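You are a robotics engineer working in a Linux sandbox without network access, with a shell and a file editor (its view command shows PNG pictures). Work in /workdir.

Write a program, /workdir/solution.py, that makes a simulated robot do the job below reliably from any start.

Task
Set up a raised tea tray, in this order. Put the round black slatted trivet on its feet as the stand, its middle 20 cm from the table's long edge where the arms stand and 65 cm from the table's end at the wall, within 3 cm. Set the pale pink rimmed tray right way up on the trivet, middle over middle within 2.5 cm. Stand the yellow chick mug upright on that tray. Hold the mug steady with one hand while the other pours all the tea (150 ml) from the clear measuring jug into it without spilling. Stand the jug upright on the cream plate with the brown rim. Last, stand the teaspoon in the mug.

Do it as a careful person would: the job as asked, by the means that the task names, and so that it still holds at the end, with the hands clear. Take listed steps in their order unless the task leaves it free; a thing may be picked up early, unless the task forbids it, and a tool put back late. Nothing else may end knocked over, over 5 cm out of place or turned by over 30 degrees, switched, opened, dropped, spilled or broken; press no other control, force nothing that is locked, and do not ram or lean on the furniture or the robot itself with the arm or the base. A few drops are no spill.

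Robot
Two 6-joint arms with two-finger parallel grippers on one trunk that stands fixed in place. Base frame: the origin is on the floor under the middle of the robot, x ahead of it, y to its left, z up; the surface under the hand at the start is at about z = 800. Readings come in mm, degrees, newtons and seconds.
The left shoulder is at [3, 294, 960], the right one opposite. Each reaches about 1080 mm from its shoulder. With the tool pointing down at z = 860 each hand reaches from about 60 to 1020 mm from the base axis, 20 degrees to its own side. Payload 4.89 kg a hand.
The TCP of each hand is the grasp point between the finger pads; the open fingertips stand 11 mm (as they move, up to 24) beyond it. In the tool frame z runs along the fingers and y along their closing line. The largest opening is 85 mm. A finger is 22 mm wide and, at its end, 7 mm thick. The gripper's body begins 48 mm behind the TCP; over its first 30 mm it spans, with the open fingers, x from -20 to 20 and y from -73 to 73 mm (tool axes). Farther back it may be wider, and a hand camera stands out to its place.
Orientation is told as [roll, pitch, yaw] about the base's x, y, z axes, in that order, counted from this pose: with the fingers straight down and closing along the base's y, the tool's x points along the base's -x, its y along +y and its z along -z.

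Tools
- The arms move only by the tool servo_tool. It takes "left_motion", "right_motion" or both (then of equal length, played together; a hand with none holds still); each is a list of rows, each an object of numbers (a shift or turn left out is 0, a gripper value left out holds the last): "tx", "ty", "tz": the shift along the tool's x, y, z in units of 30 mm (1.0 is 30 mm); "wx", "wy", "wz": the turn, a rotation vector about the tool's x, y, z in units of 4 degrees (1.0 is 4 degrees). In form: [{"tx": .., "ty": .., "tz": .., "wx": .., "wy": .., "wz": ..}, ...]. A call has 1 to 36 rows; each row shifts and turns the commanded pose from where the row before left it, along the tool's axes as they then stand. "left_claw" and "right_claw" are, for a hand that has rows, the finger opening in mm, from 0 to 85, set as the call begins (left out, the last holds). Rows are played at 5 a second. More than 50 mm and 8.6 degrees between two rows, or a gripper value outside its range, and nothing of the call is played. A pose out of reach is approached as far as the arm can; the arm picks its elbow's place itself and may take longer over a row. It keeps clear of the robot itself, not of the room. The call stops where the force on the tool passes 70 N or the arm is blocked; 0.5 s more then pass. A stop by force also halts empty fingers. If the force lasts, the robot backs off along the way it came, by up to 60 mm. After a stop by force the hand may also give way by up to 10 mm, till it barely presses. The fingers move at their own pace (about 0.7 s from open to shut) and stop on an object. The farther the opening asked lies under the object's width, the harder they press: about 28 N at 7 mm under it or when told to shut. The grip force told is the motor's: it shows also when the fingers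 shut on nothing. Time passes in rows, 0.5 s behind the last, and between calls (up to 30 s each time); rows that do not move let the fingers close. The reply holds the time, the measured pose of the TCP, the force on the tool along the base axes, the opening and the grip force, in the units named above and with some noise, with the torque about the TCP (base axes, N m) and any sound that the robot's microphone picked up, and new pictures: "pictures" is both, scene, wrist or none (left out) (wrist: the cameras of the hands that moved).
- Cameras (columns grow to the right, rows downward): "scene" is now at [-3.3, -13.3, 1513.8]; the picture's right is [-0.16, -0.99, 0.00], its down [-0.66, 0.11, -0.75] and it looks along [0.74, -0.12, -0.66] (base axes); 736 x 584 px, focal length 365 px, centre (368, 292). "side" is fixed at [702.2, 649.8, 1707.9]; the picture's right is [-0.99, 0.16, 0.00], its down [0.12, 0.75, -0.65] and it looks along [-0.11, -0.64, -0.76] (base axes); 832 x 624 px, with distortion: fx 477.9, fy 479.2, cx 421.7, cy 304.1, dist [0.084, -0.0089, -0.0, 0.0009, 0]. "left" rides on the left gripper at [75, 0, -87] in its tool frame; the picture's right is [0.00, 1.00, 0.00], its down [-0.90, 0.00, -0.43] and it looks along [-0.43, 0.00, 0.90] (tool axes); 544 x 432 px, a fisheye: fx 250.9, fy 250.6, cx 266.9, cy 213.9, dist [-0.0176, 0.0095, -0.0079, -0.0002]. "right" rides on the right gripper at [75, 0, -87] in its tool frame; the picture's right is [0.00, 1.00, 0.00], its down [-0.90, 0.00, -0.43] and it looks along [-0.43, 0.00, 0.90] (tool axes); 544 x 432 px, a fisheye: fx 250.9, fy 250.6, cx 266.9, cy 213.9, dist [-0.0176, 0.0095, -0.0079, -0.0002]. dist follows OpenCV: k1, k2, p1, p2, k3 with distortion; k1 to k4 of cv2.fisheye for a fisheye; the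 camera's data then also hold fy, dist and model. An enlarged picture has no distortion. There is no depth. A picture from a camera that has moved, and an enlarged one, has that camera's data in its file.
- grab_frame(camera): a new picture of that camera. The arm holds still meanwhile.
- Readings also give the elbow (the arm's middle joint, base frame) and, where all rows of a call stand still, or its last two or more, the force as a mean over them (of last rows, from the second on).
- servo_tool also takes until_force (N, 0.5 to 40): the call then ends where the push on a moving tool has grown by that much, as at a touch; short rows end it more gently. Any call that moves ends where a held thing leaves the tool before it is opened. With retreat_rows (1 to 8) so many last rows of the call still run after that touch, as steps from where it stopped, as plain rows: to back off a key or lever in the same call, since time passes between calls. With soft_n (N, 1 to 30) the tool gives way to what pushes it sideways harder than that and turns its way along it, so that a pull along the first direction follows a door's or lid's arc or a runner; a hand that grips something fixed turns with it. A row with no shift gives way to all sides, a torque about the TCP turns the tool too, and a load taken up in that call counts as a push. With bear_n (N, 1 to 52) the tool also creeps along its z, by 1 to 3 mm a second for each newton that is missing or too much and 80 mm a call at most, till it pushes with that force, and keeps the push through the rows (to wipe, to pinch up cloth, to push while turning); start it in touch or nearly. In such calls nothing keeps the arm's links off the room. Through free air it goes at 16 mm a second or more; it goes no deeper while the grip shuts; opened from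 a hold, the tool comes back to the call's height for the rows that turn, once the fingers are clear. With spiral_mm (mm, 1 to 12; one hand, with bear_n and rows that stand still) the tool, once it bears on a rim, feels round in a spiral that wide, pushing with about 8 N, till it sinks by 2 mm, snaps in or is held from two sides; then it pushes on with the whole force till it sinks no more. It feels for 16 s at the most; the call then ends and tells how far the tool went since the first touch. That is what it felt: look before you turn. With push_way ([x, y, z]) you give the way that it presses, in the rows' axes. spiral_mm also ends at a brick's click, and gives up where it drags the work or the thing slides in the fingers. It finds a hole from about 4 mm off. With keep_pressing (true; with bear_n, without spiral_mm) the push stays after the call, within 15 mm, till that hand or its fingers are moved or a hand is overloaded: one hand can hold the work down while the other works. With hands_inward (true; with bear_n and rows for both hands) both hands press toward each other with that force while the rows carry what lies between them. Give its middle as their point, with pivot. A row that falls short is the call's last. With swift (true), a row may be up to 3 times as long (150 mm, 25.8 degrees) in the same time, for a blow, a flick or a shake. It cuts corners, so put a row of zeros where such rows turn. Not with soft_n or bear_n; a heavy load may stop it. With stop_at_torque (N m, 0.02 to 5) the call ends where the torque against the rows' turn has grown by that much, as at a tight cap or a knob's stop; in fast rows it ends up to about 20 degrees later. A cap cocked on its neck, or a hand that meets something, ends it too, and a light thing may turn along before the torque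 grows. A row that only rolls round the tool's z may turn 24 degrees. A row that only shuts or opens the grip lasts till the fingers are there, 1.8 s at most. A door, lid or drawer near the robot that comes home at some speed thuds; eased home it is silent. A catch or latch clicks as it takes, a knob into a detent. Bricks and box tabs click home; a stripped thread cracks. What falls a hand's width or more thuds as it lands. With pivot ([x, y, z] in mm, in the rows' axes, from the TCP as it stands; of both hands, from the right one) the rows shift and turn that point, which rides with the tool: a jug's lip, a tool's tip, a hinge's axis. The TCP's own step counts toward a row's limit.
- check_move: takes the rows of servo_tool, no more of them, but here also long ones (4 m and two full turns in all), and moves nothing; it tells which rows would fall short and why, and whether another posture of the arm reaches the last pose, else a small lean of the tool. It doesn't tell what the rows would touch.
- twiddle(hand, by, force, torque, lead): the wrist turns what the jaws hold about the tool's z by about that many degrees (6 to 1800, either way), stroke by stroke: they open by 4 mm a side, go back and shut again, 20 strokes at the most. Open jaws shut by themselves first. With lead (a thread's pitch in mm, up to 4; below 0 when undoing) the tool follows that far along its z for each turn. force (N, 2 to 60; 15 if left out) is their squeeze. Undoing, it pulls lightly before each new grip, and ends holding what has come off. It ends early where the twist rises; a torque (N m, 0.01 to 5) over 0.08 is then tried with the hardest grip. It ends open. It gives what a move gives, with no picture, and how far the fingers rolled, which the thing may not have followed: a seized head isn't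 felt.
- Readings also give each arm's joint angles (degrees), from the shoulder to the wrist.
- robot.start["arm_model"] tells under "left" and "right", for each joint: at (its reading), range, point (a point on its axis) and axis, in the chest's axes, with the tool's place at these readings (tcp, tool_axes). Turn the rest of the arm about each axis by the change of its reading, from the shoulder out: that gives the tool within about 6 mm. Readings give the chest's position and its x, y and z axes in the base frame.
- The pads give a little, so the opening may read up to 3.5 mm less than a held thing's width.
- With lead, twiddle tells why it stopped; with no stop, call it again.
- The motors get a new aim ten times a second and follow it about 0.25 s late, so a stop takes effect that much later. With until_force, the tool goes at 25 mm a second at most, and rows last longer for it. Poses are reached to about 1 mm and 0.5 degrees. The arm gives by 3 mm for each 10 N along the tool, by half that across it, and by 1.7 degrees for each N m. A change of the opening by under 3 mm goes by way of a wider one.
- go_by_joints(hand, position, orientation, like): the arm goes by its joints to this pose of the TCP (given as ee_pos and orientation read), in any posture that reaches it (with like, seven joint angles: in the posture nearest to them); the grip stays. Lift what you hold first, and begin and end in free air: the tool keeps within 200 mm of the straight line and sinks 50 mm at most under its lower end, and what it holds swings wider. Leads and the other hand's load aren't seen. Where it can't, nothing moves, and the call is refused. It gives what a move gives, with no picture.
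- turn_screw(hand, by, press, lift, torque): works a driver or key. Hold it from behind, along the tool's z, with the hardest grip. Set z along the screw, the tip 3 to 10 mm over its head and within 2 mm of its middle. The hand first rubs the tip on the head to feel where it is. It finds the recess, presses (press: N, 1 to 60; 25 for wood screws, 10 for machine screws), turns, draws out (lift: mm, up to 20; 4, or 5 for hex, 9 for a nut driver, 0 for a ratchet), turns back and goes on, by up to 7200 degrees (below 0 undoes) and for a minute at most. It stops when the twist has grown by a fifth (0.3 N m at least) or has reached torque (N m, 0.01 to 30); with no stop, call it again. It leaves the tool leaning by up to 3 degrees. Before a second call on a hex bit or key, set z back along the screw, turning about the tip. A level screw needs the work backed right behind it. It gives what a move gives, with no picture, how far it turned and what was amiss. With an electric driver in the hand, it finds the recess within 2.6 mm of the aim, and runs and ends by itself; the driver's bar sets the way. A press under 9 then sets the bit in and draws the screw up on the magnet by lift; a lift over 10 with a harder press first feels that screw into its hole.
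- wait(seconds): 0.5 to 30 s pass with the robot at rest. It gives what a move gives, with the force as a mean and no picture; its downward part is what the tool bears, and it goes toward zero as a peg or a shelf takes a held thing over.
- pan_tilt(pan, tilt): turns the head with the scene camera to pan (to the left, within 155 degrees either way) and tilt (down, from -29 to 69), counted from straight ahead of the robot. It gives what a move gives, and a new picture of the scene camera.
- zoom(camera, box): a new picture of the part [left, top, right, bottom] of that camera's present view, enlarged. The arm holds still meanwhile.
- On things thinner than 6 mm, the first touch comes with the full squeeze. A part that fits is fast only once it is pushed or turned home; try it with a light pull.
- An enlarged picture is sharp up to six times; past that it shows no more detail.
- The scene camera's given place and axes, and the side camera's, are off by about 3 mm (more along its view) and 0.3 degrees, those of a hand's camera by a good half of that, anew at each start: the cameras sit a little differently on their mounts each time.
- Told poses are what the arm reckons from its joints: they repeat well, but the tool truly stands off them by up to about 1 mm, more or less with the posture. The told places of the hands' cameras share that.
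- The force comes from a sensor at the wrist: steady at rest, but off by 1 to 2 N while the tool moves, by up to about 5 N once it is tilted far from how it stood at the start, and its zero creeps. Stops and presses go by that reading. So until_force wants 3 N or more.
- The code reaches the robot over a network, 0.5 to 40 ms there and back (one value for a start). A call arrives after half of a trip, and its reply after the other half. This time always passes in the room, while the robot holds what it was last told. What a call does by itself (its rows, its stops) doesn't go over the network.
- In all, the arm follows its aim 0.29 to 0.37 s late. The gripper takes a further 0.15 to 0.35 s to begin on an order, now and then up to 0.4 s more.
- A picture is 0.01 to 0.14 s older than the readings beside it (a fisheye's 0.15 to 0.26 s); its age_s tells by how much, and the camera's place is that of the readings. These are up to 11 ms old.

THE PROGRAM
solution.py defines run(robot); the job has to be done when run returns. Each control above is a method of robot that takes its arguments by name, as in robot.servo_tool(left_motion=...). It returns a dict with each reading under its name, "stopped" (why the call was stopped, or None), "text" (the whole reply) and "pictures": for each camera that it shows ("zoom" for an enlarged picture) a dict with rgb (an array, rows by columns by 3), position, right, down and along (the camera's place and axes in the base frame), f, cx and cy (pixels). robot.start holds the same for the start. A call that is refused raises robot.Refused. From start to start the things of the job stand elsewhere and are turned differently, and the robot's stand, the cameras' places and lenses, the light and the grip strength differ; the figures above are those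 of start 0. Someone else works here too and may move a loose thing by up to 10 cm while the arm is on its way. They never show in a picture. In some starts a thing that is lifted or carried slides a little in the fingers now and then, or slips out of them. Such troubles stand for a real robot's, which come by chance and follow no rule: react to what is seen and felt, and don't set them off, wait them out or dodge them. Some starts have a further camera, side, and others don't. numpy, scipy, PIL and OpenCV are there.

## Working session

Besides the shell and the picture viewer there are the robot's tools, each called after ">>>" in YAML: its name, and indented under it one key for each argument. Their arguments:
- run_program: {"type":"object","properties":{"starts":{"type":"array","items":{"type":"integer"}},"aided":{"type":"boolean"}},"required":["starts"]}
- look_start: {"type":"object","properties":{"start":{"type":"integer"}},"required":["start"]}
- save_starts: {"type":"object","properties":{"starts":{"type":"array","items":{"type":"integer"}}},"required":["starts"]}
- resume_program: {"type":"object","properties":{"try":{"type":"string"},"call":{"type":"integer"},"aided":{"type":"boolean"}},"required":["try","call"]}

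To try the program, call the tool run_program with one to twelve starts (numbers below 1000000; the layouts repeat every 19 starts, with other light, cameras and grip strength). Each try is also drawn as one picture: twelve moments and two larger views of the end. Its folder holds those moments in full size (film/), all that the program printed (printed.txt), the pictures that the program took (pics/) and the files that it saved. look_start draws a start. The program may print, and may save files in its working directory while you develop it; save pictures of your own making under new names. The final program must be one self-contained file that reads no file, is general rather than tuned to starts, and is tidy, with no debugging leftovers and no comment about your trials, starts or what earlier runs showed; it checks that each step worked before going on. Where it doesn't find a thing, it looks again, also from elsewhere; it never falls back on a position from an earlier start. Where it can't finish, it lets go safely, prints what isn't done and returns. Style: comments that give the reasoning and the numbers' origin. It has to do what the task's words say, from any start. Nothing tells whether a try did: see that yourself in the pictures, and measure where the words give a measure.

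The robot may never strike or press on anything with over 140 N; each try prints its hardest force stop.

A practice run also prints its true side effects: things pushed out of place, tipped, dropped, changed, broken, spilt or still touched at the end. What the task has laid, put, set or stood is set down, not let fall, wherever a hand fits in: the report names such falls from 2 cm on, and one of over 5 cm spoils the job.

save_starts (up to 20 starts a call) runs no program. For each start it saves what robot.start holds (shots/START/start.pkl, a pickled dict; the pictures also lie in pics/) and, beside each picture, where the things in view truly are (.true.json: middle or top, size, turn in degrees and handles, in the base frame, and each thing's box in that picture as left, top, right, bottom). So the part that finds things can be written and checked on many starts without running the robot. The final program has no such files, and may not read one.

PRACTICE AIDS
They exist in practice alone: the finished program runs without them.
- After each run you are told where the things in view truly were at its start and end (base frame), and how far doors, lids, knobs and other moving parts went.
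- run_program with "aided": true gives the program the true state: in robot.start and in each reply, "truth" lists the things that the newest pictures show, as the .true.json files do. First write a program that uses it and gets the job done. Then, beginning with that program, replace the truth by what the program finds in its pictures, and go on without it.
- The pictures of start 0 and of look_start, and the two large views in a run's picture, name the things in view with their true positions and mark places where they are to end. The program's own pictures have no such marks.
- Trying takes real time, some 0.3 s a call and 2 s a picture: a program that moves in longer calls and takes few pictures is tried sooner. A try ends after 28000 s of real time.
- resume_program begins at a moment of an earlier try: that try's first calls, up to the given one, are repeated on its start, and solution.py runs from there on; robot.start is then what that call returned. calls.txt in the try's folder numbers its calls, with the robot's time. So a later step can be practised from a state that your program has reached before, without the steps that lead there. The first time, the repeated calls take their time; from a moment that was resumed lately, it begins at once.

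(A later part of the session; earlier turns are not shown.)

```bash
cd /workdir; cat src/a_geometry.py src/b_room.py
```

```text
"""Set up a raised tea tray: trivet, tray, mug, tea, jug on its plate, spoon in the mug.

The head camera finds the table and the things on it; a hand's camera measures each thing again
just before it is touched. Every move is first checked against a simple model of the room, and
every step is checked afterwards and done again if it did not work.

Lengths are in mm, angles in degrees and forces in N. A pose is a 4 x 4 matrix in the base frame.
A thing's frame has its origin in the middle of its underside, with z up.
"""
import warnings
from collections import Counter, namedtuple
from contextlib import contextmanager
from itertools import islice, product

import cv2
import numpy as np
from scipy.ndimage import maximum_filter1d, uniform_filter1d
from scipy.optimize import linprog
from scipy.spatial.transform import Rotation

# A level tool is the singular case of roll, pitch and yaw; the angles given for it are still right.
warnings.filterwarnings("ignore", message="Gimbal lock")


class Trouble(Exception):
    """An attempt did not work; the message says why."""


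# ------------------------------------------------------------------------------------ geometry

UP = np.array([0.0, 0.0, 1.0])
TOOL_DOWN = np.diag([-1.0, 1.0, -1.0])  # the tool's axes at roll = pitch = yaw = 0
TABLE_Z = 800.0


def first(option):
    """Options are tuples that begin with their cost or score."""
    return option[0]


def norm(v):
    return np.linalg.norm(v, axis=-1)


def unit(v):
    v = np.asarray(v, float)
    return v / np.maximum(norm(v), 1e-9)[..., None]


def grid(*axes):
    """All combinations of the values given for each axis."""
    return [np.ravel(axis).astype(float) for axis in np.meshgrid(*axes, indexing="ij")]


def way(heading):
    """The level unit vector(s) of this heading."""
    a = np.radians(heading)
    return np.stack([np.cos(a), np.sin(a), 0.0 * a], -1)


def heading_of(v):
    return np.degrees(np.arctan2(v[..., 1], v[..., 0]))


def wrapped(angle):
    return (angle + 180.0) % 360.0 - 180.0


def at(x=0.0, y=0.0, z=0.0):
    """The pure shift(s) by x, y, z."""
    shift = np.stack(np.broadcast_arrays(x, y, z), -1)
    poses = np.tile(np.eye(4), shift.shape[:-1] + (1, 1))
    poses[..., :3, 3] = shift
    return poses


def spin(axis, angle):
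    """The pure turn(s) about the axis "x", "y" or "z"."""
    a = np.radians(angle)
    i, j = {"x": (1, 2), "y": (2, 0), "z": (0, 1)}[axis]
    poses = at(0.0 * a)
    poses[..., i, i] = poses[..., j, j] = np.cos(a)
    poses[..., j, i], poses[..., i, j] = np.sin(a), -np.sin(a)
    return poses


def placed(x, y, z, yaw):
    """The pose(s) of an upright thing."""
    return at(x, y, z) @ spin("z", yaw)


def aim(heading, lean=0.0, flip=False):
    """A tool whose fingers lean from straight down toward the heading and close across it.

    The hand's camera is then behind and under the fingers, or above them with flip.
    """
    return spin("z", heading) @ spin("y", 180.0 - lean) @ spin("z", 180.0 * flip)


def inv(pose):
    return np.linalg.inv(pose)


def place_of(pose):
    return pose[..., :3, 3]


def yaw_of(pose):
    return heading_of(pose[..., :3, 0])


def distance(a, b):
    return norm(place_of(a) - place_of(b))


def level_distance(a, b):
    return norm((place_of(a) - place_of(b))[..., :2])


def raised(pose, height):
    return at(z=height) @ pose


def backed(pose, length):
    """The tool drawn back along its fingers."""
    return pose @ at(z=-np.asarray(length, float))


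def carried(pose, points):
    """Points given in the frame(s) of pose, in the base frame."""
    return points @ np.swapaxes(pose[..., :3, :3], -1, -2) + pose[..., None, :3, 3]


def angle_between(a, b):
    trace = (a[..., :3, :3] * b[..., :3, :3]).sum((-1, -2))
    return np.degrees(np.arccos(np.clip((trace - 1) / 2, -1, 1)))


def between(a, b, share):
    """The pose(s) that share of the straight way from pose a to pose b."""
    share = np.asarray(share, float)[..., None]
    turn = Rotation.from_matrix(a[:3, :3].T @ b[:3, :3]).as_rotvec()
    poses = at(*np.moveaxis(place_of(a) + share * (place_of(b) - place_of(a)), -1, 0))
    poses[..., :3, :3] = a[:3, :3] @ Rotation.from_rotvec(share * turn).as_matrix()
    return poses


def line(*corners, step=12.0):
    """Poses along straight legs through the corners, at most step mm and 4 degrees apart."""
    legs = [corners[0][None]]
    for a, b in zip(corners, corners[1:]):
        count = int(max(distance(a, b) / step, angle_between(a, b) / 4.0)) + 1
        legs.append(between(a, b, np.arange(1, count + 1) / count))
    return np.concatenate(legs)


def ring(radius, z, count):
    return radius * way(np.arange(count) * 360.0 / count) + z * UP


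def balls(points, radius):
    """Rows of x, y, z, radius: the shape in which arms and loads are checked for room."""
    points = np.asarray(points, float)
    return np.concatenate([points, np.broadcast_to(radius, points.shape[:-1])[..., None]], -1)


def balls_at(pose, shape):
    return balls(carried(pose, shape[:, :3]), shape[:, 3])


# ------------------------------------------------------------------------------------ the arms

# Lengths and joint ranges as robot.start["arm_model"] gives them, without the fixed third joint.
HANDS = ("left", "right")
SIDE = {"left": 1.0, "right": -1.0}
UPPER_ARM, FOREARM, WRIST_SIDE, WRIST_LINK, TOOL_LENGTH = 425.0, 392.0, 134.0, 100.0, 242.0
JOINT_LOW = np.array([-170.0, -95.0, 2.0, -66.0, -170.0, -175.0])
JOINT_HIGH = np.array([170.0, 112.0, 164.0, 273.0, 170.0, 175.0])
CAMERA_IN_TOOL = at(75.0, 0.0, -87.0) @ spin("y", -25.5)  # its z is the line of sight


def other(hand):
    return HANDS[hand == "left"]


def arm_base(hand):
    return np.array([60.0, 420.0 * SIDE[hand], 960.0])


def joints_for(poses, hand, posture):
    """Joint angles for tool poses, and how many degrees they keep from limits (< 0: no reach).

    Posture +1 is the one of the start, for a hand that points down; -1 has the wrist turned
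    over, which keeps it off the table when the hand is level. The fifth joint has that sign.
    """
    side, x, z = SIDE[hand], poses[..., :3, 0], poses[..., :3, 2]
    wrist = place_of(poses) - TOOL_LENGTH * z - arm_base(hand)
    offset = WRIST_SIDE / np.maximum(norm(wrist[..., :2]), WRIST_SIDE)
    swing = heading_of(wrist) + side * np.degrees(np.arcsin(offset))
    ahead, across = way(swing), way(swing + 90.0)
    bend = posture * np.arccos(np.clip(-side * (z * across).sum(-1), -1, 1))
    pitch = np.arctan2(-(z * ahead).sum(-1), -z[..., 2]) + (posture < 0) * np.pi
    link = np.cos(pitch)[..., None] * ahead - np.sin(pitch)[..., None] * UP
    end = wrist - WRIST_LINK * link
    out, up = (end * ahead).sum(-1), end[..., 2]
    cosine = (out ** 2 + up ** 2 - UPPER_ARM ** 2 - FOREARM ** 2) / (2 * UPPER_ARM * FOREARM)
    elbow = np.arccos(np.clip(cosine, -1, 1))
    shoulder = np.arctan2(out, up) - np.arctan2(FOREARM * np.sin(elbow),
                                                UPPER_ARM + FOREARM * np.cos(elbow))
    roll = -side * np.arctan2((np.cross(x, link) * z).sum(-1), -(link * x).sum(-1))
    q = np.degrees(np.stack([-side * np.radians(swing), shoulder, elbow,
                             shoulder + elbow - pitch, bend, roll], -1))
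    q[..., 3] = wrapped(q[..., 3] - 103.5) + 103.5  # about the middle of its range
    spare = np.minimum(q - JOINT_LOW, JOINT_HIGH - q).min(-1) - 5.0
    # A stretched elbow, a straight wrist and a wrist over the base axis are singular.
    singular = np.minimum.reduce([q[..., 2] - 18.0, 72.0 - np.abs(np.abs(q[..., 4]) - 90.0),
                                  100.0 * (0.75 - offset)])
    return q, np.minimum(spare, singular)


def arm_at(q, hand):
    """The tool pose(s) at these joint angles, and the arm's links as balls."""
    side, q = SIDE[hand], np.asarray(q, float)
    ahead, across = way(-side * q[..., 0]), way(90.0 - side * q[..., 0])
    inward = -side * across

    def pointing(angle):
        return np.sin(angle) * ahead + np.cos(angle) * UP

    _, shoulder, elbow, nod, bend, roll = np.moveaxis(np.radians(q)[..., None], -2, 0)
    pitch = shoulder + elbow - nod
    link = pointing(pitch + np.pi / 2)
    z = np.cos(bend) * inward - np.sin(bend) * pointing(pitch)
    x = -np.cos(roll) * link + np.sin(side * roll) * np.cross(z, link)
    base = arm_base(hand) + 0.0 * ahead
    knee = base + UPPER_ARM * pointing(shoulder)
    end = knee + FOREARM * pointing(shoulder + elbow)
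    corner = end + WRIST_SIDE * inward
    wrist = corner + WRIST_LINK * link
    pose = at(*np.moveaxis(wrist + TOOL_LENGTH * z, -1, 0))
    pose[..., :3, :3] = np.stack([x, np.cross(z, x), z], -1)
    # From, to, radius, number of balls: the housings and tubes as they measure in the pictures.
    tubes = [(base + 138 * inward, knee + 138 * inward, 62, 7),
             (knee + 170 * inward, knee, 68, 3), (knee, end, 48, 8),
             (end - 20 * inward, corner, 47, 4), (corner - 25 * link, wrist, 47, 4),
             (wrist - 20 * z, wrist + 135 * z, 45, 5)]
    links = [balls(np.moveaxis(np.linspace(a, b, n), 0, -2), r) for a, b, r, n in tubes]
    return pose, np.concatenate(links, -2)


def fingertip(gap):
    """How far the fingertips stand beyond the TCP; they swing forward as they close."""
    return np.interp(gap, [20.0, 55.0, 85.0], [24.0, 20.0, 11.0])


def finger_shape(gap):
    tip, pad = fingertip(gap), gap / 2
    one = np.array([[-5, pad + 4, tip - 6, 6], [5, pad + 4, tip - 6, 6],
                    [0, pad + 6, tip - 21, 12], [0, pad + 13, tip - 42, 15]])
    return np.concatenate([one, one * [1, -1, 1, 1]])


def palm_shape(gap):
    """The gripper behind its fingers: knuckles, body and camera."""
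    knuckle = np.array([[0, 32 + 0.3 * gap, -46, 17], [0, 40 + 0.18 * gap, -68, 20],
                        [0, 32, -90, 24]])
    body = np.array([[0, 0, -74, 28], [78, 0, -103, 30], [48, 0, -112, 22]])
    return np.concatenate([knuckle, knuckle * [1, -1, 1, 1], body])


# ------------------------------------------------------------------------------------ the room

# The things' measures. The x axis runs along the tray's length, toward the handle of the mug
# and of the jug, and toward the bowl of the spoon.
TRIVET_RADIUS, TRIVET_HEIGHT = 90.0, 18.0
TRAY_HALF_LENGTH, TRAY_HALF_WIDTH, TRAY_HEIGHT, TRAY_FLOOR = 145.0, 102.5, 20.0, 3.0
MUG_RIM, MUG_HEIGHT, MUG_FLOOR, MUG_BEAK_AT = 42.0, 114.0, 4.0, 77.4
JUG_RIM, JUG_HEIGHT, JUG_LIP = 60.0, 145.0, 71.0
PLATE_RADIUS, PLATE_HEIGHT, PLATE_FLOOR = 85.0, 18.0, 5.0
SPOON_HALF_LENGTH = 70.0
TABLE_DEPTH, TABLE_LENGTH = 620.0, 1528.0
# What a thing may rest on but the table: up to how far off its middle along x and y, and how high.
SUPPORTS = {"tray": ("trivet", 70, 70, TRIVET_HEIGHT), "mug": ("tray", 120, 80, TRAY_FLOOR),
            "jug": ("plate", 50, 50, PLATE_FLOOR), "spoon": ("tray", 125, 85, TRAY_FLOOR)}

# As an obstacle a thing is a few upright prisms with rounded corners:
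# x, y, half length, half width, radius round that rectangle, bottom, top.
PRISMS = {
    "trivet": [(0, 0, 0, 0, TRIVET_RADIUS, 0, TRIVET_HEIGHT)],
    "tray": [(0, 0, TRAY_HALF_LENGTH - 15, TRAY_HALF_WIDTH - 15, 15, 0, TRAY_HEIGHT)],
    "mug": [(0, 0, 0, 0, 55, 0, MUG_HEIGHT), (68, 0, 10, 0, 9, 20, 102),
            (13, 59, 0, 0, 14, 35, 80)],
    "jug": [(0, 0, 0, 0, JUG_RIM, 0, JUG_HEIGHT), (-58, 0, 0, 0, 13, 115, JUG_HEIGHT),
            (77, 0, 14, 0, 12, 32, 138)],
    "plate": [(0, 0, 0, 0, PLATE_RADIUS, 0, PLATE_HEIGHT)],
    "spoon": [(-20, 0, 45, 0, 5, 0, 14), (47, 0, 9, 0, 15, 0, 14)],
}
# What belongs to the room and is kept clear of, counted from the table's near corner at the wall.
FURNITURE = [
    (1000, 764, 1000, 764, 0, -800, 0),  # the two tables
    (0, -500, 3000, 500, 0, -800, 2000),  # the wall
    (523, 178, 0, 0, 56, 312, 355),  # the lamp: its head, the bend of its neck, its stem, its foot
    (548, 110, 0, 22, 25, 250, 355),
    (590, 65, 12, 12, 32, 0, 320),
    (600, 74, 0, 0, 72, 0, 25),
    (1220, 764, 600, 764, 0, 0, 90),  # the cooking things on the rear table, higher by the stove
    (1250, 350, 600, 350, 0, 0, 220),
    (70, 1440, 0, 0, 70, 0, 240),  # the kitchen roll
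    (215, 1200, 0, 128, 14, 0, 30),  # the skimmer's handle and head, and the tongs
    (217, 1360, 0, 0, 60, 0, 30),
    (340, 1310, 35, 135, 15, 0, 30),
]
# The robot's own beam, arm bases and head post, counted from the floor under its middle.
TRUNK = [(20, 0, 130, 560, 0, 0, 800), (-60, 0, 0, 0, 60, 0, 1620)]
# As a load a thing is a set of balls.
LOADS = {
    "trivet": balls(ring(82, 10, 24), 8),
    "tray": balls(list(product(np.linspace(-135, 135, 7), np.linspace(-93, 93, 5), [10])), 10),
    "mug": np.vstack([balls(ring(32, 14, 6), 14),
                      [(0, 0, 55, 55), (70, 0, 42, 18), (70, 0, 82, 18), (13, 59, 57, 15)]]),
    "jug": np.vstack([balls(ring(36, 16, 8), 16), balls(ring(40, 70, 8), 16),
                      balls(ring(44, 129, 8), 16), [(-63, 0, 138, 8), (92, 0, 45, 14)]]),
    "spoon": balls([(x, 0, 7) for x in np.linspace(-63, 63, 6)], 7),
}


def prisms_at(pose, prisms):
    """Prisms given in the frame of an upright pose, with the heading of their length added."""
    prisms = np.array(prisms, float)
    prisms[:, :2] = carried(pose, prisms[:, :3] * [1, 1, 0])[:, :2]
    prisms[:, 5:] += pose[2, 3]
    return np.column_stack([prisms, np.full(len(prisms), yaw_of(pose))])


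def from_corner(a, b):
    """The distance from a square corner of points that are a and b outside of its two sides."""
    return np.hypot(np.maximum(a, 0), np.maximum(b, 0)) + np.minimum(np.maximum(a, b), 0)


def distance_to_prisms(shape, prisms):
    """The least distance from a set of balls to the prisms; below 0 where they overlap."""
    px, py, half_x, half_y, radius, bottom, top, yaw = prisms.T
    x, y, z, size = np.moveaxis(shape, -1, 0)[..., None]
    c, s = np.cos(np.radians(yaw)), np.sin(np.radians(yaw))
    dx = np.abs(c * (x - px) + s * (y - py)) - half_x
    dy = np.abs(c * (y - py) - s * (x - px)) - half_y
    apart = from_corner(from_corner(dx, dy) - radius, np.maximum(z - top, bottom - z))
    return (apart - size).min((-1, -2))


def distance_to_balls(shape, others):
    a, b = shape[..., :3], others[:, :3]
    squared = (a * a).sum(-1)[..., None] + (b * b).sum(-1) - 2 * a @ b.T
    return (np.sqrt(np.maximum(squared, 0)) - shape[..., 3:] - others[:, 3]).min((-1, -2))


class Room:
    """What has been seen so far: the table and the things of the job."""

    def __init__(self):
        self.corner = None  # pose of the table's near corner at the wall, x into the table
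        self.things = {}
        self.jug_emptied = False

    def on_table(self, x, y, yaw=0.0):
        """The pose(s) x from the table's long edge and y from its end at the wall."""
        return self.corner @ placed(x, y, 0.0, yaw)

    def over_table(self, points):
        """Tell which points are over the near table."""
        x, y, _ = np.moveaxis(carried(inv(self.corner), points), -1, 0)
        return (x > 10.0) & (x < TABLE_DEPTH) & (y > 10.0) & (y < TABLE_LENGTH)

    def support(self, name, point):
        """What a thing at this point rests on, and the pose in which it does."""
        bearer, half_x, half_y, floor = SUPPORTS.get(name, (None, 0, 0, 0))
        if bearer in self.things:
            x, y, _ = carried(inv(self.things[bearer]), point[None])[0]
            if abs(x) < half_x and abs(y) < half_y:
                return bearer, at(point[0], point[1], self.things[bearer][2, 3] + floor)
        return "table", at(point[0], point[1], TABLE_Z)

    def at_rest(self, name, pose):
        """The pose in which a thing rests with its middle and its heading as in this pose."""
        level = placed(pose[0, 3], pose[1, 3], 0.0, yaw_of(pose))
        if name != "tray" or "trivet" not in self.things:
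            return raised(level, self.support(name, place_of(pose))[1][2, 3])
        # A tray that has slipped may lie half on the trivet. Its underside is the lowest plane,
        # at its middle, that is nowhere below the ground.
        foot = np.column_stack(grid(np.linspace(-139, 139, 29), np.linspace(-96, 96, 21), 1.0))
        on_trivet = level_distance(level @ at(*foot.T), self.things["trivet"]) < TRIVET_RADIUS
        ground = TABLE_Z + TRIVET_HEIGHT * on_trivet
        along, across, z = linprog(UP, A_ub=-foot, b_ub=-ground, bounds=(None, None)).x
        return raised(level, z) @ spin("y", -np.degrees(along)) @ spin("x", np.degrees(across))

    def prisms(self, skip=()):
        """All that is in the way, but for what is named. The table may be named too."""
        parts = [prisms_at(np.eye(4), TRUNK)]
        if self.corner is None:  # till the table is found, anything may stand ahead of the robot
            parts.append(prisms_at(at(z=TABLE_Z), [(1000, 0, 850, 2000, 0, 0, 250)]))
        else:
            parts.append(prisms_at(self.corner, FURNITURE[1:] if "table" in skip else FURNITURE))
        parts += [prisms_at(pose, PRISMS[name])
                  for name, pose in self.things.items() if name not in skip]
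        return np.vstack(parts)

    def clearance(self, shape, skip=()):
        return distance_to_prisms(shape, self.prisms(skip))
```

```bash
cd /workdir; cat src/c_arms.py; cat fake.py fk.sh build.py
```

```text
# ------------------------------------------------------------------------------------ moving

AMPLE = 30.0  # room beyond this many mm makes a pose no better
WIDE_OPEN = 85.0
JOINT_JUMP = 30.0  # a joint that turns further between two poses of a path is flipping over
PARK = {"left": at(300.0, 450.0, 1270.0) @ aim(0.0), "right": at(300.0, -350.0, 1270.0) @ aim(0.0)}


def arm_shape(hand, posture, tool, gap):
    links = arm_at(joints_for(tool, hand, posture)[0], hand)[1]
    return np.vstack([links, balls_at(tool, palm_shape(gap)), balls_at(tool, finger_shape(gap))])


def joint_line(*corners):
    """Joint angles along straight legs through the corners, at most 2 degrees apart."""
    legs = [np.linspace(a, b, int(np.abs(b - a).max() / 2.0) + 2)[1:]
            for a, b in zip(corners, corners[1:])]
    return np.concatenate([corners[0][None]] + legs)


def paced(path, step, turn):
    """The path cut into calls of at most 36 poses, each speeding up and slowing down gently."""
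    effort = np.maximum(norm(np.diff(place_of(path), axis=0)) / step,
                        angle_between(path[:-1], path[1:]) / turn)
    reached = np.concatenate([[0.0], np.cumsum(effort + 1e-9)])
    calls = int(reached[-1] / 33.0) + 1
    count = int(np.ceil(reached[-1] / calls)) + 2
    speed = np.minimum(1.0, np.minimum(np.arange(count) + 1, count - np.arange(count)) / 3.0)
    for call in range(calls):
        marks = (call + np.cumsum(speed) / speed.sum()) * reached[-1] / calls
        index = np.interp(marks, reached, np.arange(len(path)))
        legs = np.minimum(index.astype(int), len(path) - 2)
        yield [between(path[i], path[i + 1], share) for i, share in zip(legs, index - legs)]


def rows_for(start, poses):
    """The rows of servo_tool that lead through the poses: units of 30 mm and 4 degrees."""
    rows = []
    for pose in poses:
        change, start = inv(start) @ pose, pose
        turn = Rotation.from_matrix(change[:3, :3]).as_rotvec(degrees=True)
        values = np.concatenate([place_of(change) / 30.0, turn / 4.0])
        rows.append(dict(zip(("tx", "ty", "tz", "wx", "wy", "wz"), values.tolist())))
    return rows


class Arms:
    """Moves the arms, and tells whether the room leaves space for a pose."""

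    def __init__(self, robot, room):
        self.robot, self.room, self.readings = robot, room, robot.start
        # Rows count from the pose last commanded, which under load is not quite the one measured.
        self.aimed = {hand: self.tool(hand) for hand in HANDS}
        self.gripping = {hand: None for hand in HANDS}  # the grip that a hand has made
        self.holding = {hand: None for hand in HANDS}  # a load's name, and the tool's pose on it
        self.supposed = {}  # the shapes that arms are imagined to have

    def tool(self, hand):
        pose = at(*self.readings[hand + "_ee_pos"])
        turn = Rotation.from_euler("xyz", self.readings[hand + "_orientation"], degrees=True)
        pose[:3, :3] = turn.as_matrix() @ TOOL_DOWN
        return pose

    def joints(self, hand):
        return np.delete(self.readings[hand + "_joint angles"], 2)

    def posture(self, hand):
        return np.sign(self.joints(hand)[4])

    def gap(self, hand):
        return self.readings[hand + "_finger_gap"]

    def shape(self, hand):
        """The arm and its gripper as they stand, as balls."""
        return arm_shape(hand, self.posture(hand), self.tool(hand), self.gap(hand))

    def planned_shape(self, hand):
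        """The arm as it will stand while the other one works: parked, unless it grips something."""
        if hand in self.supposed:
            return self.supposed[hand]
        if self.gripping[hand]:
            return self.shape(hand)
        return arm_shape(hand, 1, PARK[hand], WIDE_OPEN)

    @contextmanager
    def imagined(self, hand, shape):
        """Plan for the other arm as if this one stood like that."""
        self.supposed[hand] = shape
        try:
            yield
        finally:
            del self.supposed[hand]

    def spare(self, hand, posture, poses, gap, touching=()):
        """The room to spare at these tool poses in mm, up to AMPLE; below 0 where there is none.

        touching names what the gripper is meant to come close to. A degree left to a joint's
        limit counts as 2 mm. The margins cover the errors of the models and of the pictures.
        """
        q, free = joints_for(poses, hand, posture)
        spare = np.atleast_1d(np.minimum(2.0 * free, AMPLE))
        q, poses, flat = q.reshape(-1, 6), poses.reshape(-1, 4, 4), spare.reshape(-1)
        neighbour = np.vstack([self.planned_shape(other(hand)), [*arm_base(other(hand)), 90.0]])
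        reachable = np.flatnonzero(flat > -15.0)
        for i in np.array_split(reachable, len(reachable) // 400 + 1):  # in parts, to save memory
            links, palm = arm_at(q[i], hand)[1], balls_at(poses[i], palm_shape(gap))
            fingers = balls_at(poses[i], finger_shape(gap))
            flat[i] = np.minimum.reduce([
                flat[i], self.room.clearance(links) - 12.0,
                self.room.clearance(palm, set(touching) - {"table"}) - 5.0,
                2.0 * self.room.clearance(fingers, touching) - 4.0,
                distance_to_balls(np.concatenate([links, palm, fingers], -2), neighbour) - 15.0,
                # The arm's own gripper against its upper arm and forearm, the first 16 balls.
                (norm(palm[:, :, None, :3] - links[:, None, :16, :3]) - palm[:, :, None, 3]
                 - links[:, None, :16, 3]).min((1, 2))])
        return flat.reshape(np.shape(free))

    def path_spare(self, hand, posture, path, gap, touching=()):
        """The least room along a path; none if a joint would have to jump."""
        if np.abs(np.diff(joints_for(path, hand, posture)[0], axis=0)).max() > JOINT_JUMP:
            return -AMPLE
        return self.spare(hand, posture, path, gap, touching).min()

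    def play(self, hand, poses, claw=None, **options):
        """One call of servo_tool. Tells whether it ended at a touch that until_force asked for."""
        if claw is not None:
            options[hand + "_claw"] = claw
        options[hand + "_motion"] = rows_for(self.aimed[hand], poses)
        self.readings = self.robot.servo_tool(**options)
        stopped = self.readings["stopped"]
        short = distance(self.tool(hand), poses[-1]) > 12.0  # a load bends the arm by a few mm
        self.aimed[hand] = self.tool(hand) if stopped or short else poses[-1]
        if stopped and "until_force" in options and "as much as was asked" in stopped:
            return True
        if stopped or short:
            raise Trouble(f"the {hand} arm stopped: {stopped or 'it fell short of its aim'}")
        return False

    def follow(self, hand, path, step=40.0, turn=7.0, claw=None, **options):
        """Follow a path at step mm and turn degrees a row at most. Tells whether it met a touch."""
        path = np.concatenate([self.aimed[hand][None], path])
        return any(self.play(hand, poses, claw, **options) for poses in paced(path, step, turn))

    def go(self, hand, *corners, **options):
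        return self.follow(hand, line(self.aimed[hand], *corners), **options)

    def feel(self, hand, goal, force=4.0):
        """Creep straight toward the goal till something is touched. Tells whether it was."""
        return self.go(hand, goal, step=4.0, until_force=force)

    def set_fingers(self, hand, opening):
        # Eight rows are 1.6 s: the gripper's delay of up to 0.75 s and its 0.7 s of travel.
        self.play(hand, [self.aimed[hand]] * 8, opening)

    def weigh(self, hand):
        """The downward force on a hand at rest; it is told as a mean over rows that stand still."""
        self.play(hand, [self.aimed[hand]] * 6)
        return -self.readings[hand + "_force"][2]

    def route(self, hand, goal):
        """A free way by the joints to the goal, in the arm's present posture."""
        posture, start = self.posture(hand), self.aimed[hand]
        ends = joints_for(np.stack([start, goal]), hand, posture)[0]
        over = joints_for(raised(np.stack([start, goal]), 90.0), hand, posture)[0]
        load = self.holding[hand]
        gap, touching = (self.gap(hand), (load[0],)) if load else (WIDE_OPEN, ())

        def room_along(path):
            spare = self.spare(hand, posture, path, gap, touching)
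            if load:
                shape = balls_at(path @ inv(load[1]), LOADS[load[0]])
                spare = np.minimum(spare, self.room.clearance(shape, touching) - 10.0)
            # Keep further off on the way than at its ends, where there may be little choice.
            from_ends = np.minimum(distance(path, start), distance(path, goal))
            return spare - np.minimum(min(spare[0], spare[-1], 0.0) - 2.0 + from_ends / 10.0, 10.0)

        # Straight if that is free; else over the top, or by one of a scatter of stops in between.
        scatter = np.random.default_rng(0).normal(size=(150, 6)) * [20, 20, 25, 35, 20, 20]
        detours = ends.mean(0) + [0, -10, 0, 0, 0, 0] + scatter[np.argsort(norm(scatter))]
        detours = detours[np.sign(detours[:, 4]) == posture]
        options = [[], [over[1]], [over[0]], list(over)] + [[q] for q in detours] + [
            [over[0], q, over[1]] for q in detours]
        with self.imagined(other(hand), self.shape(other(hand))):
            for stops in options:
                path = arm_at(joint_line(ends[0], *stops, ends[1]), hand)[0]
                if room_along(path).min() >= 0:
                    return path
        raise Trouble(f"the {hand} arm finds no free way")

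    def travel(self, hand, goal, posture=None):
        """Go round whatever is in the way, the other hand parked. An empty hand opens meanwhile."""
        if goal is not PARK[hand]:
            self.park(other(hand))
        if posture not in (None, self.posture(hand)):
            self.turn_wrist_over(hand, posture)
        if self.holding[hand]:
            self.follow(hand, self.route(hand, goal), step=25.0, turn=5.0)
        else:
            self.follow(hand, self.route(hand, goal), claw=WIDE_OPEN)

    def turn_wrist_over(self, hand, posture):
        """Change the posture, high over the table: rows can't lead through the straight wrist."""
        before, after = (np.array([-5.0, -15.0, 100.0, 40.0, 28.0 * sign, 0.0])
                         for sign in (-posture, posture))
        self.follow(hand, self.route(hand, arm_at(before, hand)[0]), claw=WIDE_OPEN)
        goal = arm_at(after, hand)[0]
        turn = Rotation.from_matrix(goal[:3, :3] @ TOOL_DOWN).as_euler("xyz", degrees=True)
        self.readings = self.robot.go_by_joints(
            hand=hand, position=place_of(goal).tolist(), orientation=turn.tolist(),
            like=np.insert(after, 2, 0.0).tolist())
        self.aimed[hand] = self.tool(hand)
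        if self.posture(hand) != posture:
            raise Trouble(f"the {hand} wrist did not turn over")

    def park(self, *hands):
        """Take the hands that are free up and back, out of the head camera's view of the table."""
        for hand in hands:
            if not self.gripping[hand] and distance(self.aimed[hand], PARK[hand]) > 5.0:
                self.travel(hand, PARK[hand], 1)
"""kinematic stand-in for the robot, to try the planner on many layouts"""
import sys,pickle,time,os
os.environ['OMP_NUM_THREADS']='1';os.environ['OPENBLAS_NUM_THREADS']='1'
import fakelib as L
from fakelib import *
from tools_truth import truth
import truthpose as tp
class Fake:
    class Refused(Exception): pass
    def __init__(s,start):
        s.start={k:v for k,v in start.items() if k!='pictures'};s.r=dict(s.start);s.T={};s.post={h:1 for h in HANDS};s.t=0;s.tipped=False;s.calls=0
        for h in HANDS:
            s.T[h]=at(*s.r[h+'_ee_pos']);s.T[h][:3,:3]=Rotation.from_euler('xyz',s.r[h+'_orientation'],degrees=True).as_matrix()@TOOL_DOWN
    def reply(s,stopped=None):
        s.r=dict(s.r);s.calls+=1
        for h in HANDS:
            s.r[h+'_ee_pos']=place_of(s.T[h]).tolist();s.r[h+'_orientation']=Rotation.from_matrix(s.T[h][:3,:3]@TOOL_DOWN).as_euler('xyz',degrees=True).tolist()
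            s.r[h+'_joint angles']=np.insert(joints_for(s.T[h],h,s.post[h])[0],2,0).tolist()
        s.r['stopped']=stopped;s.r['clock']=s.t;return s.r
    def servo_tool(s,**k):
        for h in HANDS:
            if h+'_motion' in k:
                rows=k[h+'_motion'];assert 1<=len(rows)<=36,len(rows)
                for r in rows:
                    D=at(r['tx']*30,r['ty']*30,r['tz']*30);w=np.array([r['wx'],r['wy'],r['wz']])*4
                    assert norm(place_of(D))<=50 and norm(w)<=8.6
                    D[:3,:3]=Rotation.from_rotvec(w,degrees=True).as_matrix();s.T[h]=s.T[h]@D
                    if joints_for(s.T[h],h,s.post[h])[1]<-6: print('   !!! out of reach',h,joints_for(s.T[h],h,s.post[h]))
                s.t+=len(rows)/5+.5
                if h+'_claw' in k:
                    c=k[h+'_claw'];s.r[h+'_finger_gap']=c if c>0 else 8.5
        h='left' if 'left_motion' in k else 'right'
        s.r[h+'_force']=[0,0,0.0 if s.tipped else -1.7]
        if s.job.arms.holding[h] and s.job.arms.holding[h][0]=='jug' and (s.T[h]@inv(s.job.arms.holding[h][1]))[2,2]<0: s.tipped=True
        if 'until_force' in k and s.job.arms.holding[h] and s.job.arms.holding[h][0]!='spoon' or 'until_force' in k and s.job.arms.holding[h] and s.T[h][2,3]<850:
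            s.T[h]=raised(s.T[h],9);return s.reply('as much as was asked')
        return s.reply()
    def go_by_joints(s,hand,position,orientation,like):
        s.T[hand]=at(*position);s.T[hand][:3,:3]=Rotation.from_euler('xyz',orientation,degrees=True).as_matrix()@TOOL_DOWN;s.post[hand]=np.sign(like[5]);s.t+=3
        return s.reply()
class Eyes:
    def __init__(s,robot,arms,room): s.room=room;s.robot=robot
    def from_hand(s,*a): return s
    from_head=from_hand
    def table_corner(s,*a): return at(*s.robot.corner,800.)
    def locate(s,name,*a): return 1.0,s.room.things.get(name,s.robot.things[name])
    def look_into_mug(s,*a): return s.robot.job.jug_tipped,'spoon' not in s.room.things
    def recheck(s,*a): return True,None
    def slid(s,hand,*a): return 1.0,s.robot.job.arms.holding[hand][1]
    def __getattr__(s,n): return lambda *a,**k: True
L.Eyes=Eyes
def layout(s,jitter=None):
    T=truth(s%19);c=tp.corner(T['back table'])
    th={n:placed(*tp.xyzyaw(n,T[m])) for n,m in tp.NAMES.items()}
    if s>=19:
        rng=np.random.default_rng(s);room=Room();room.corner=at(*c,800.);room.things=th
        for n in th:
            for k in range(100):
                d=rng.uniform(0,90)*way(rng.uniform(0,360));P=at(*d)@th[n]@spin('z',rng.uniform(0,360) if n!='tray' else rng.uniform(-8,8))
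                shape=LOADS.get(n,balls(ring(75,10,16),15))
                if room.clearance(balls_at(P,shape),(n,'table'))>15 and P[0,3]>c[0]+70 and (n=='trivet' or distance_to_prisms(balls_at(P,shape),prisms_at(at(c[0]+200,c[1]+650,800.),[(0,0,0,0,90,0,20)] if n=='tray' else [(0,0,102,145,0,0,40)]))>10): th[n]=P;break
    return c,th
def play(s,verbose=True):
    r=Fake(pickle.load(open(f'shots/{s%19}/start.pkl','rb')));r.corner,r.things=layout(s if s<1000 else s%19);rng=np.random.default_rng(s);victim=[['trivet','tray','mug','jug','spoon','jug','spoon'][rng.integers(7)]] if s>=1000 else []
    log=[]
    init=L.Job.__init__
    class J(Job):
        def __init__(j,robot): init(j,robot);robot.job=j
        def mover(j,name):
            if name not in victim: return
            victim.clear()
            for k in range(100):
                P=at(*(rng.uniform(45,100)*way(rng.uniform(0,360))))@j.things[name]@spin('z',rng.uniform(-8,8))
                shape=LOADS.get(name,balls(ring(75,10,16),15))
                if j.room.clearance(balls_at(P,shape),(name,'table'))>15 and P[0,3]>r.corner[0]+70 and P[0,3]<r.corner[0]+590:
                    j.things[name]=P;log.append('MOVED-'+name);raise Trouble('mover')
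        def push_trivet(j,*a): j.mover('trivet');log.append('push');Job.push_trivet(j,*a)
        def close_on(j,name,grip):
            j.mover(name)
            T=j.things[name]@grip.pose
            log.append(f"{name}:{grip.hand[0]}{int(np.degrees(np.arccos(-T[2,2])))}");Job.close_on(j,name,grip)
    old=L.Job;L.Job=J;t=time.process_time()
    try: L.run(r)
    finally: L.Job=old
    print(s,f'robot {r.t:.0f}s calls {r.calls} cpu {time.process_time()-t:.1f}',' '.join(log),flush=True)
if __name__=='__main__':
    for s in range(int(sys.argv[1]),int(sys.argv[2])): play(s)
m=$(( ($1+$2)/2 ))
(timeout 570 python fake.py $1 $m > f1.txt 2>&1 &  timeout 570 python fake.py $m $2 > f2.txt 2>&1; wait); echo ok $(cat f1.txt f2.txt | grep -c "All steps") of $(cat f1.txt f2.txt | grep -c "robot"); cat f1.txt f2.txt | grep -v -E "mover.$|All steps" | uniq -c | grep -A1 -E "Trying|Not done|!!!|Error" | grep -v '^--' | cut -c1-200
import sys
def build(parts,out,strip=False):
    s=''.join(open('/workdir/src/'+p).read() for p in parts)
    if strip: s=''.join(l for l in s.splitlines(True) if not l.rstrip().endswith('# DEV'))
    open(out,'w').write(s)
if __name__=='__main__':
    base=['a_geometry.py','b_room.py','c_arms.py'];rest=['e_plans.py','f_job.py']
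    build(base+['d_vision.py']+rest,'/workdir/lib.py');build(base+rest,'/workdir/fakelib.py')
    mode=sys.argv[1] if sys.argv[1:] else ''
    if mode=='dev': build(base+['d_vision.py']+rest+['z_dev.py'],'/workdir/solution.py')
    if mode=='final': build(base+['d_vision.py']+rest,'/workdir/solution.py',True)
```

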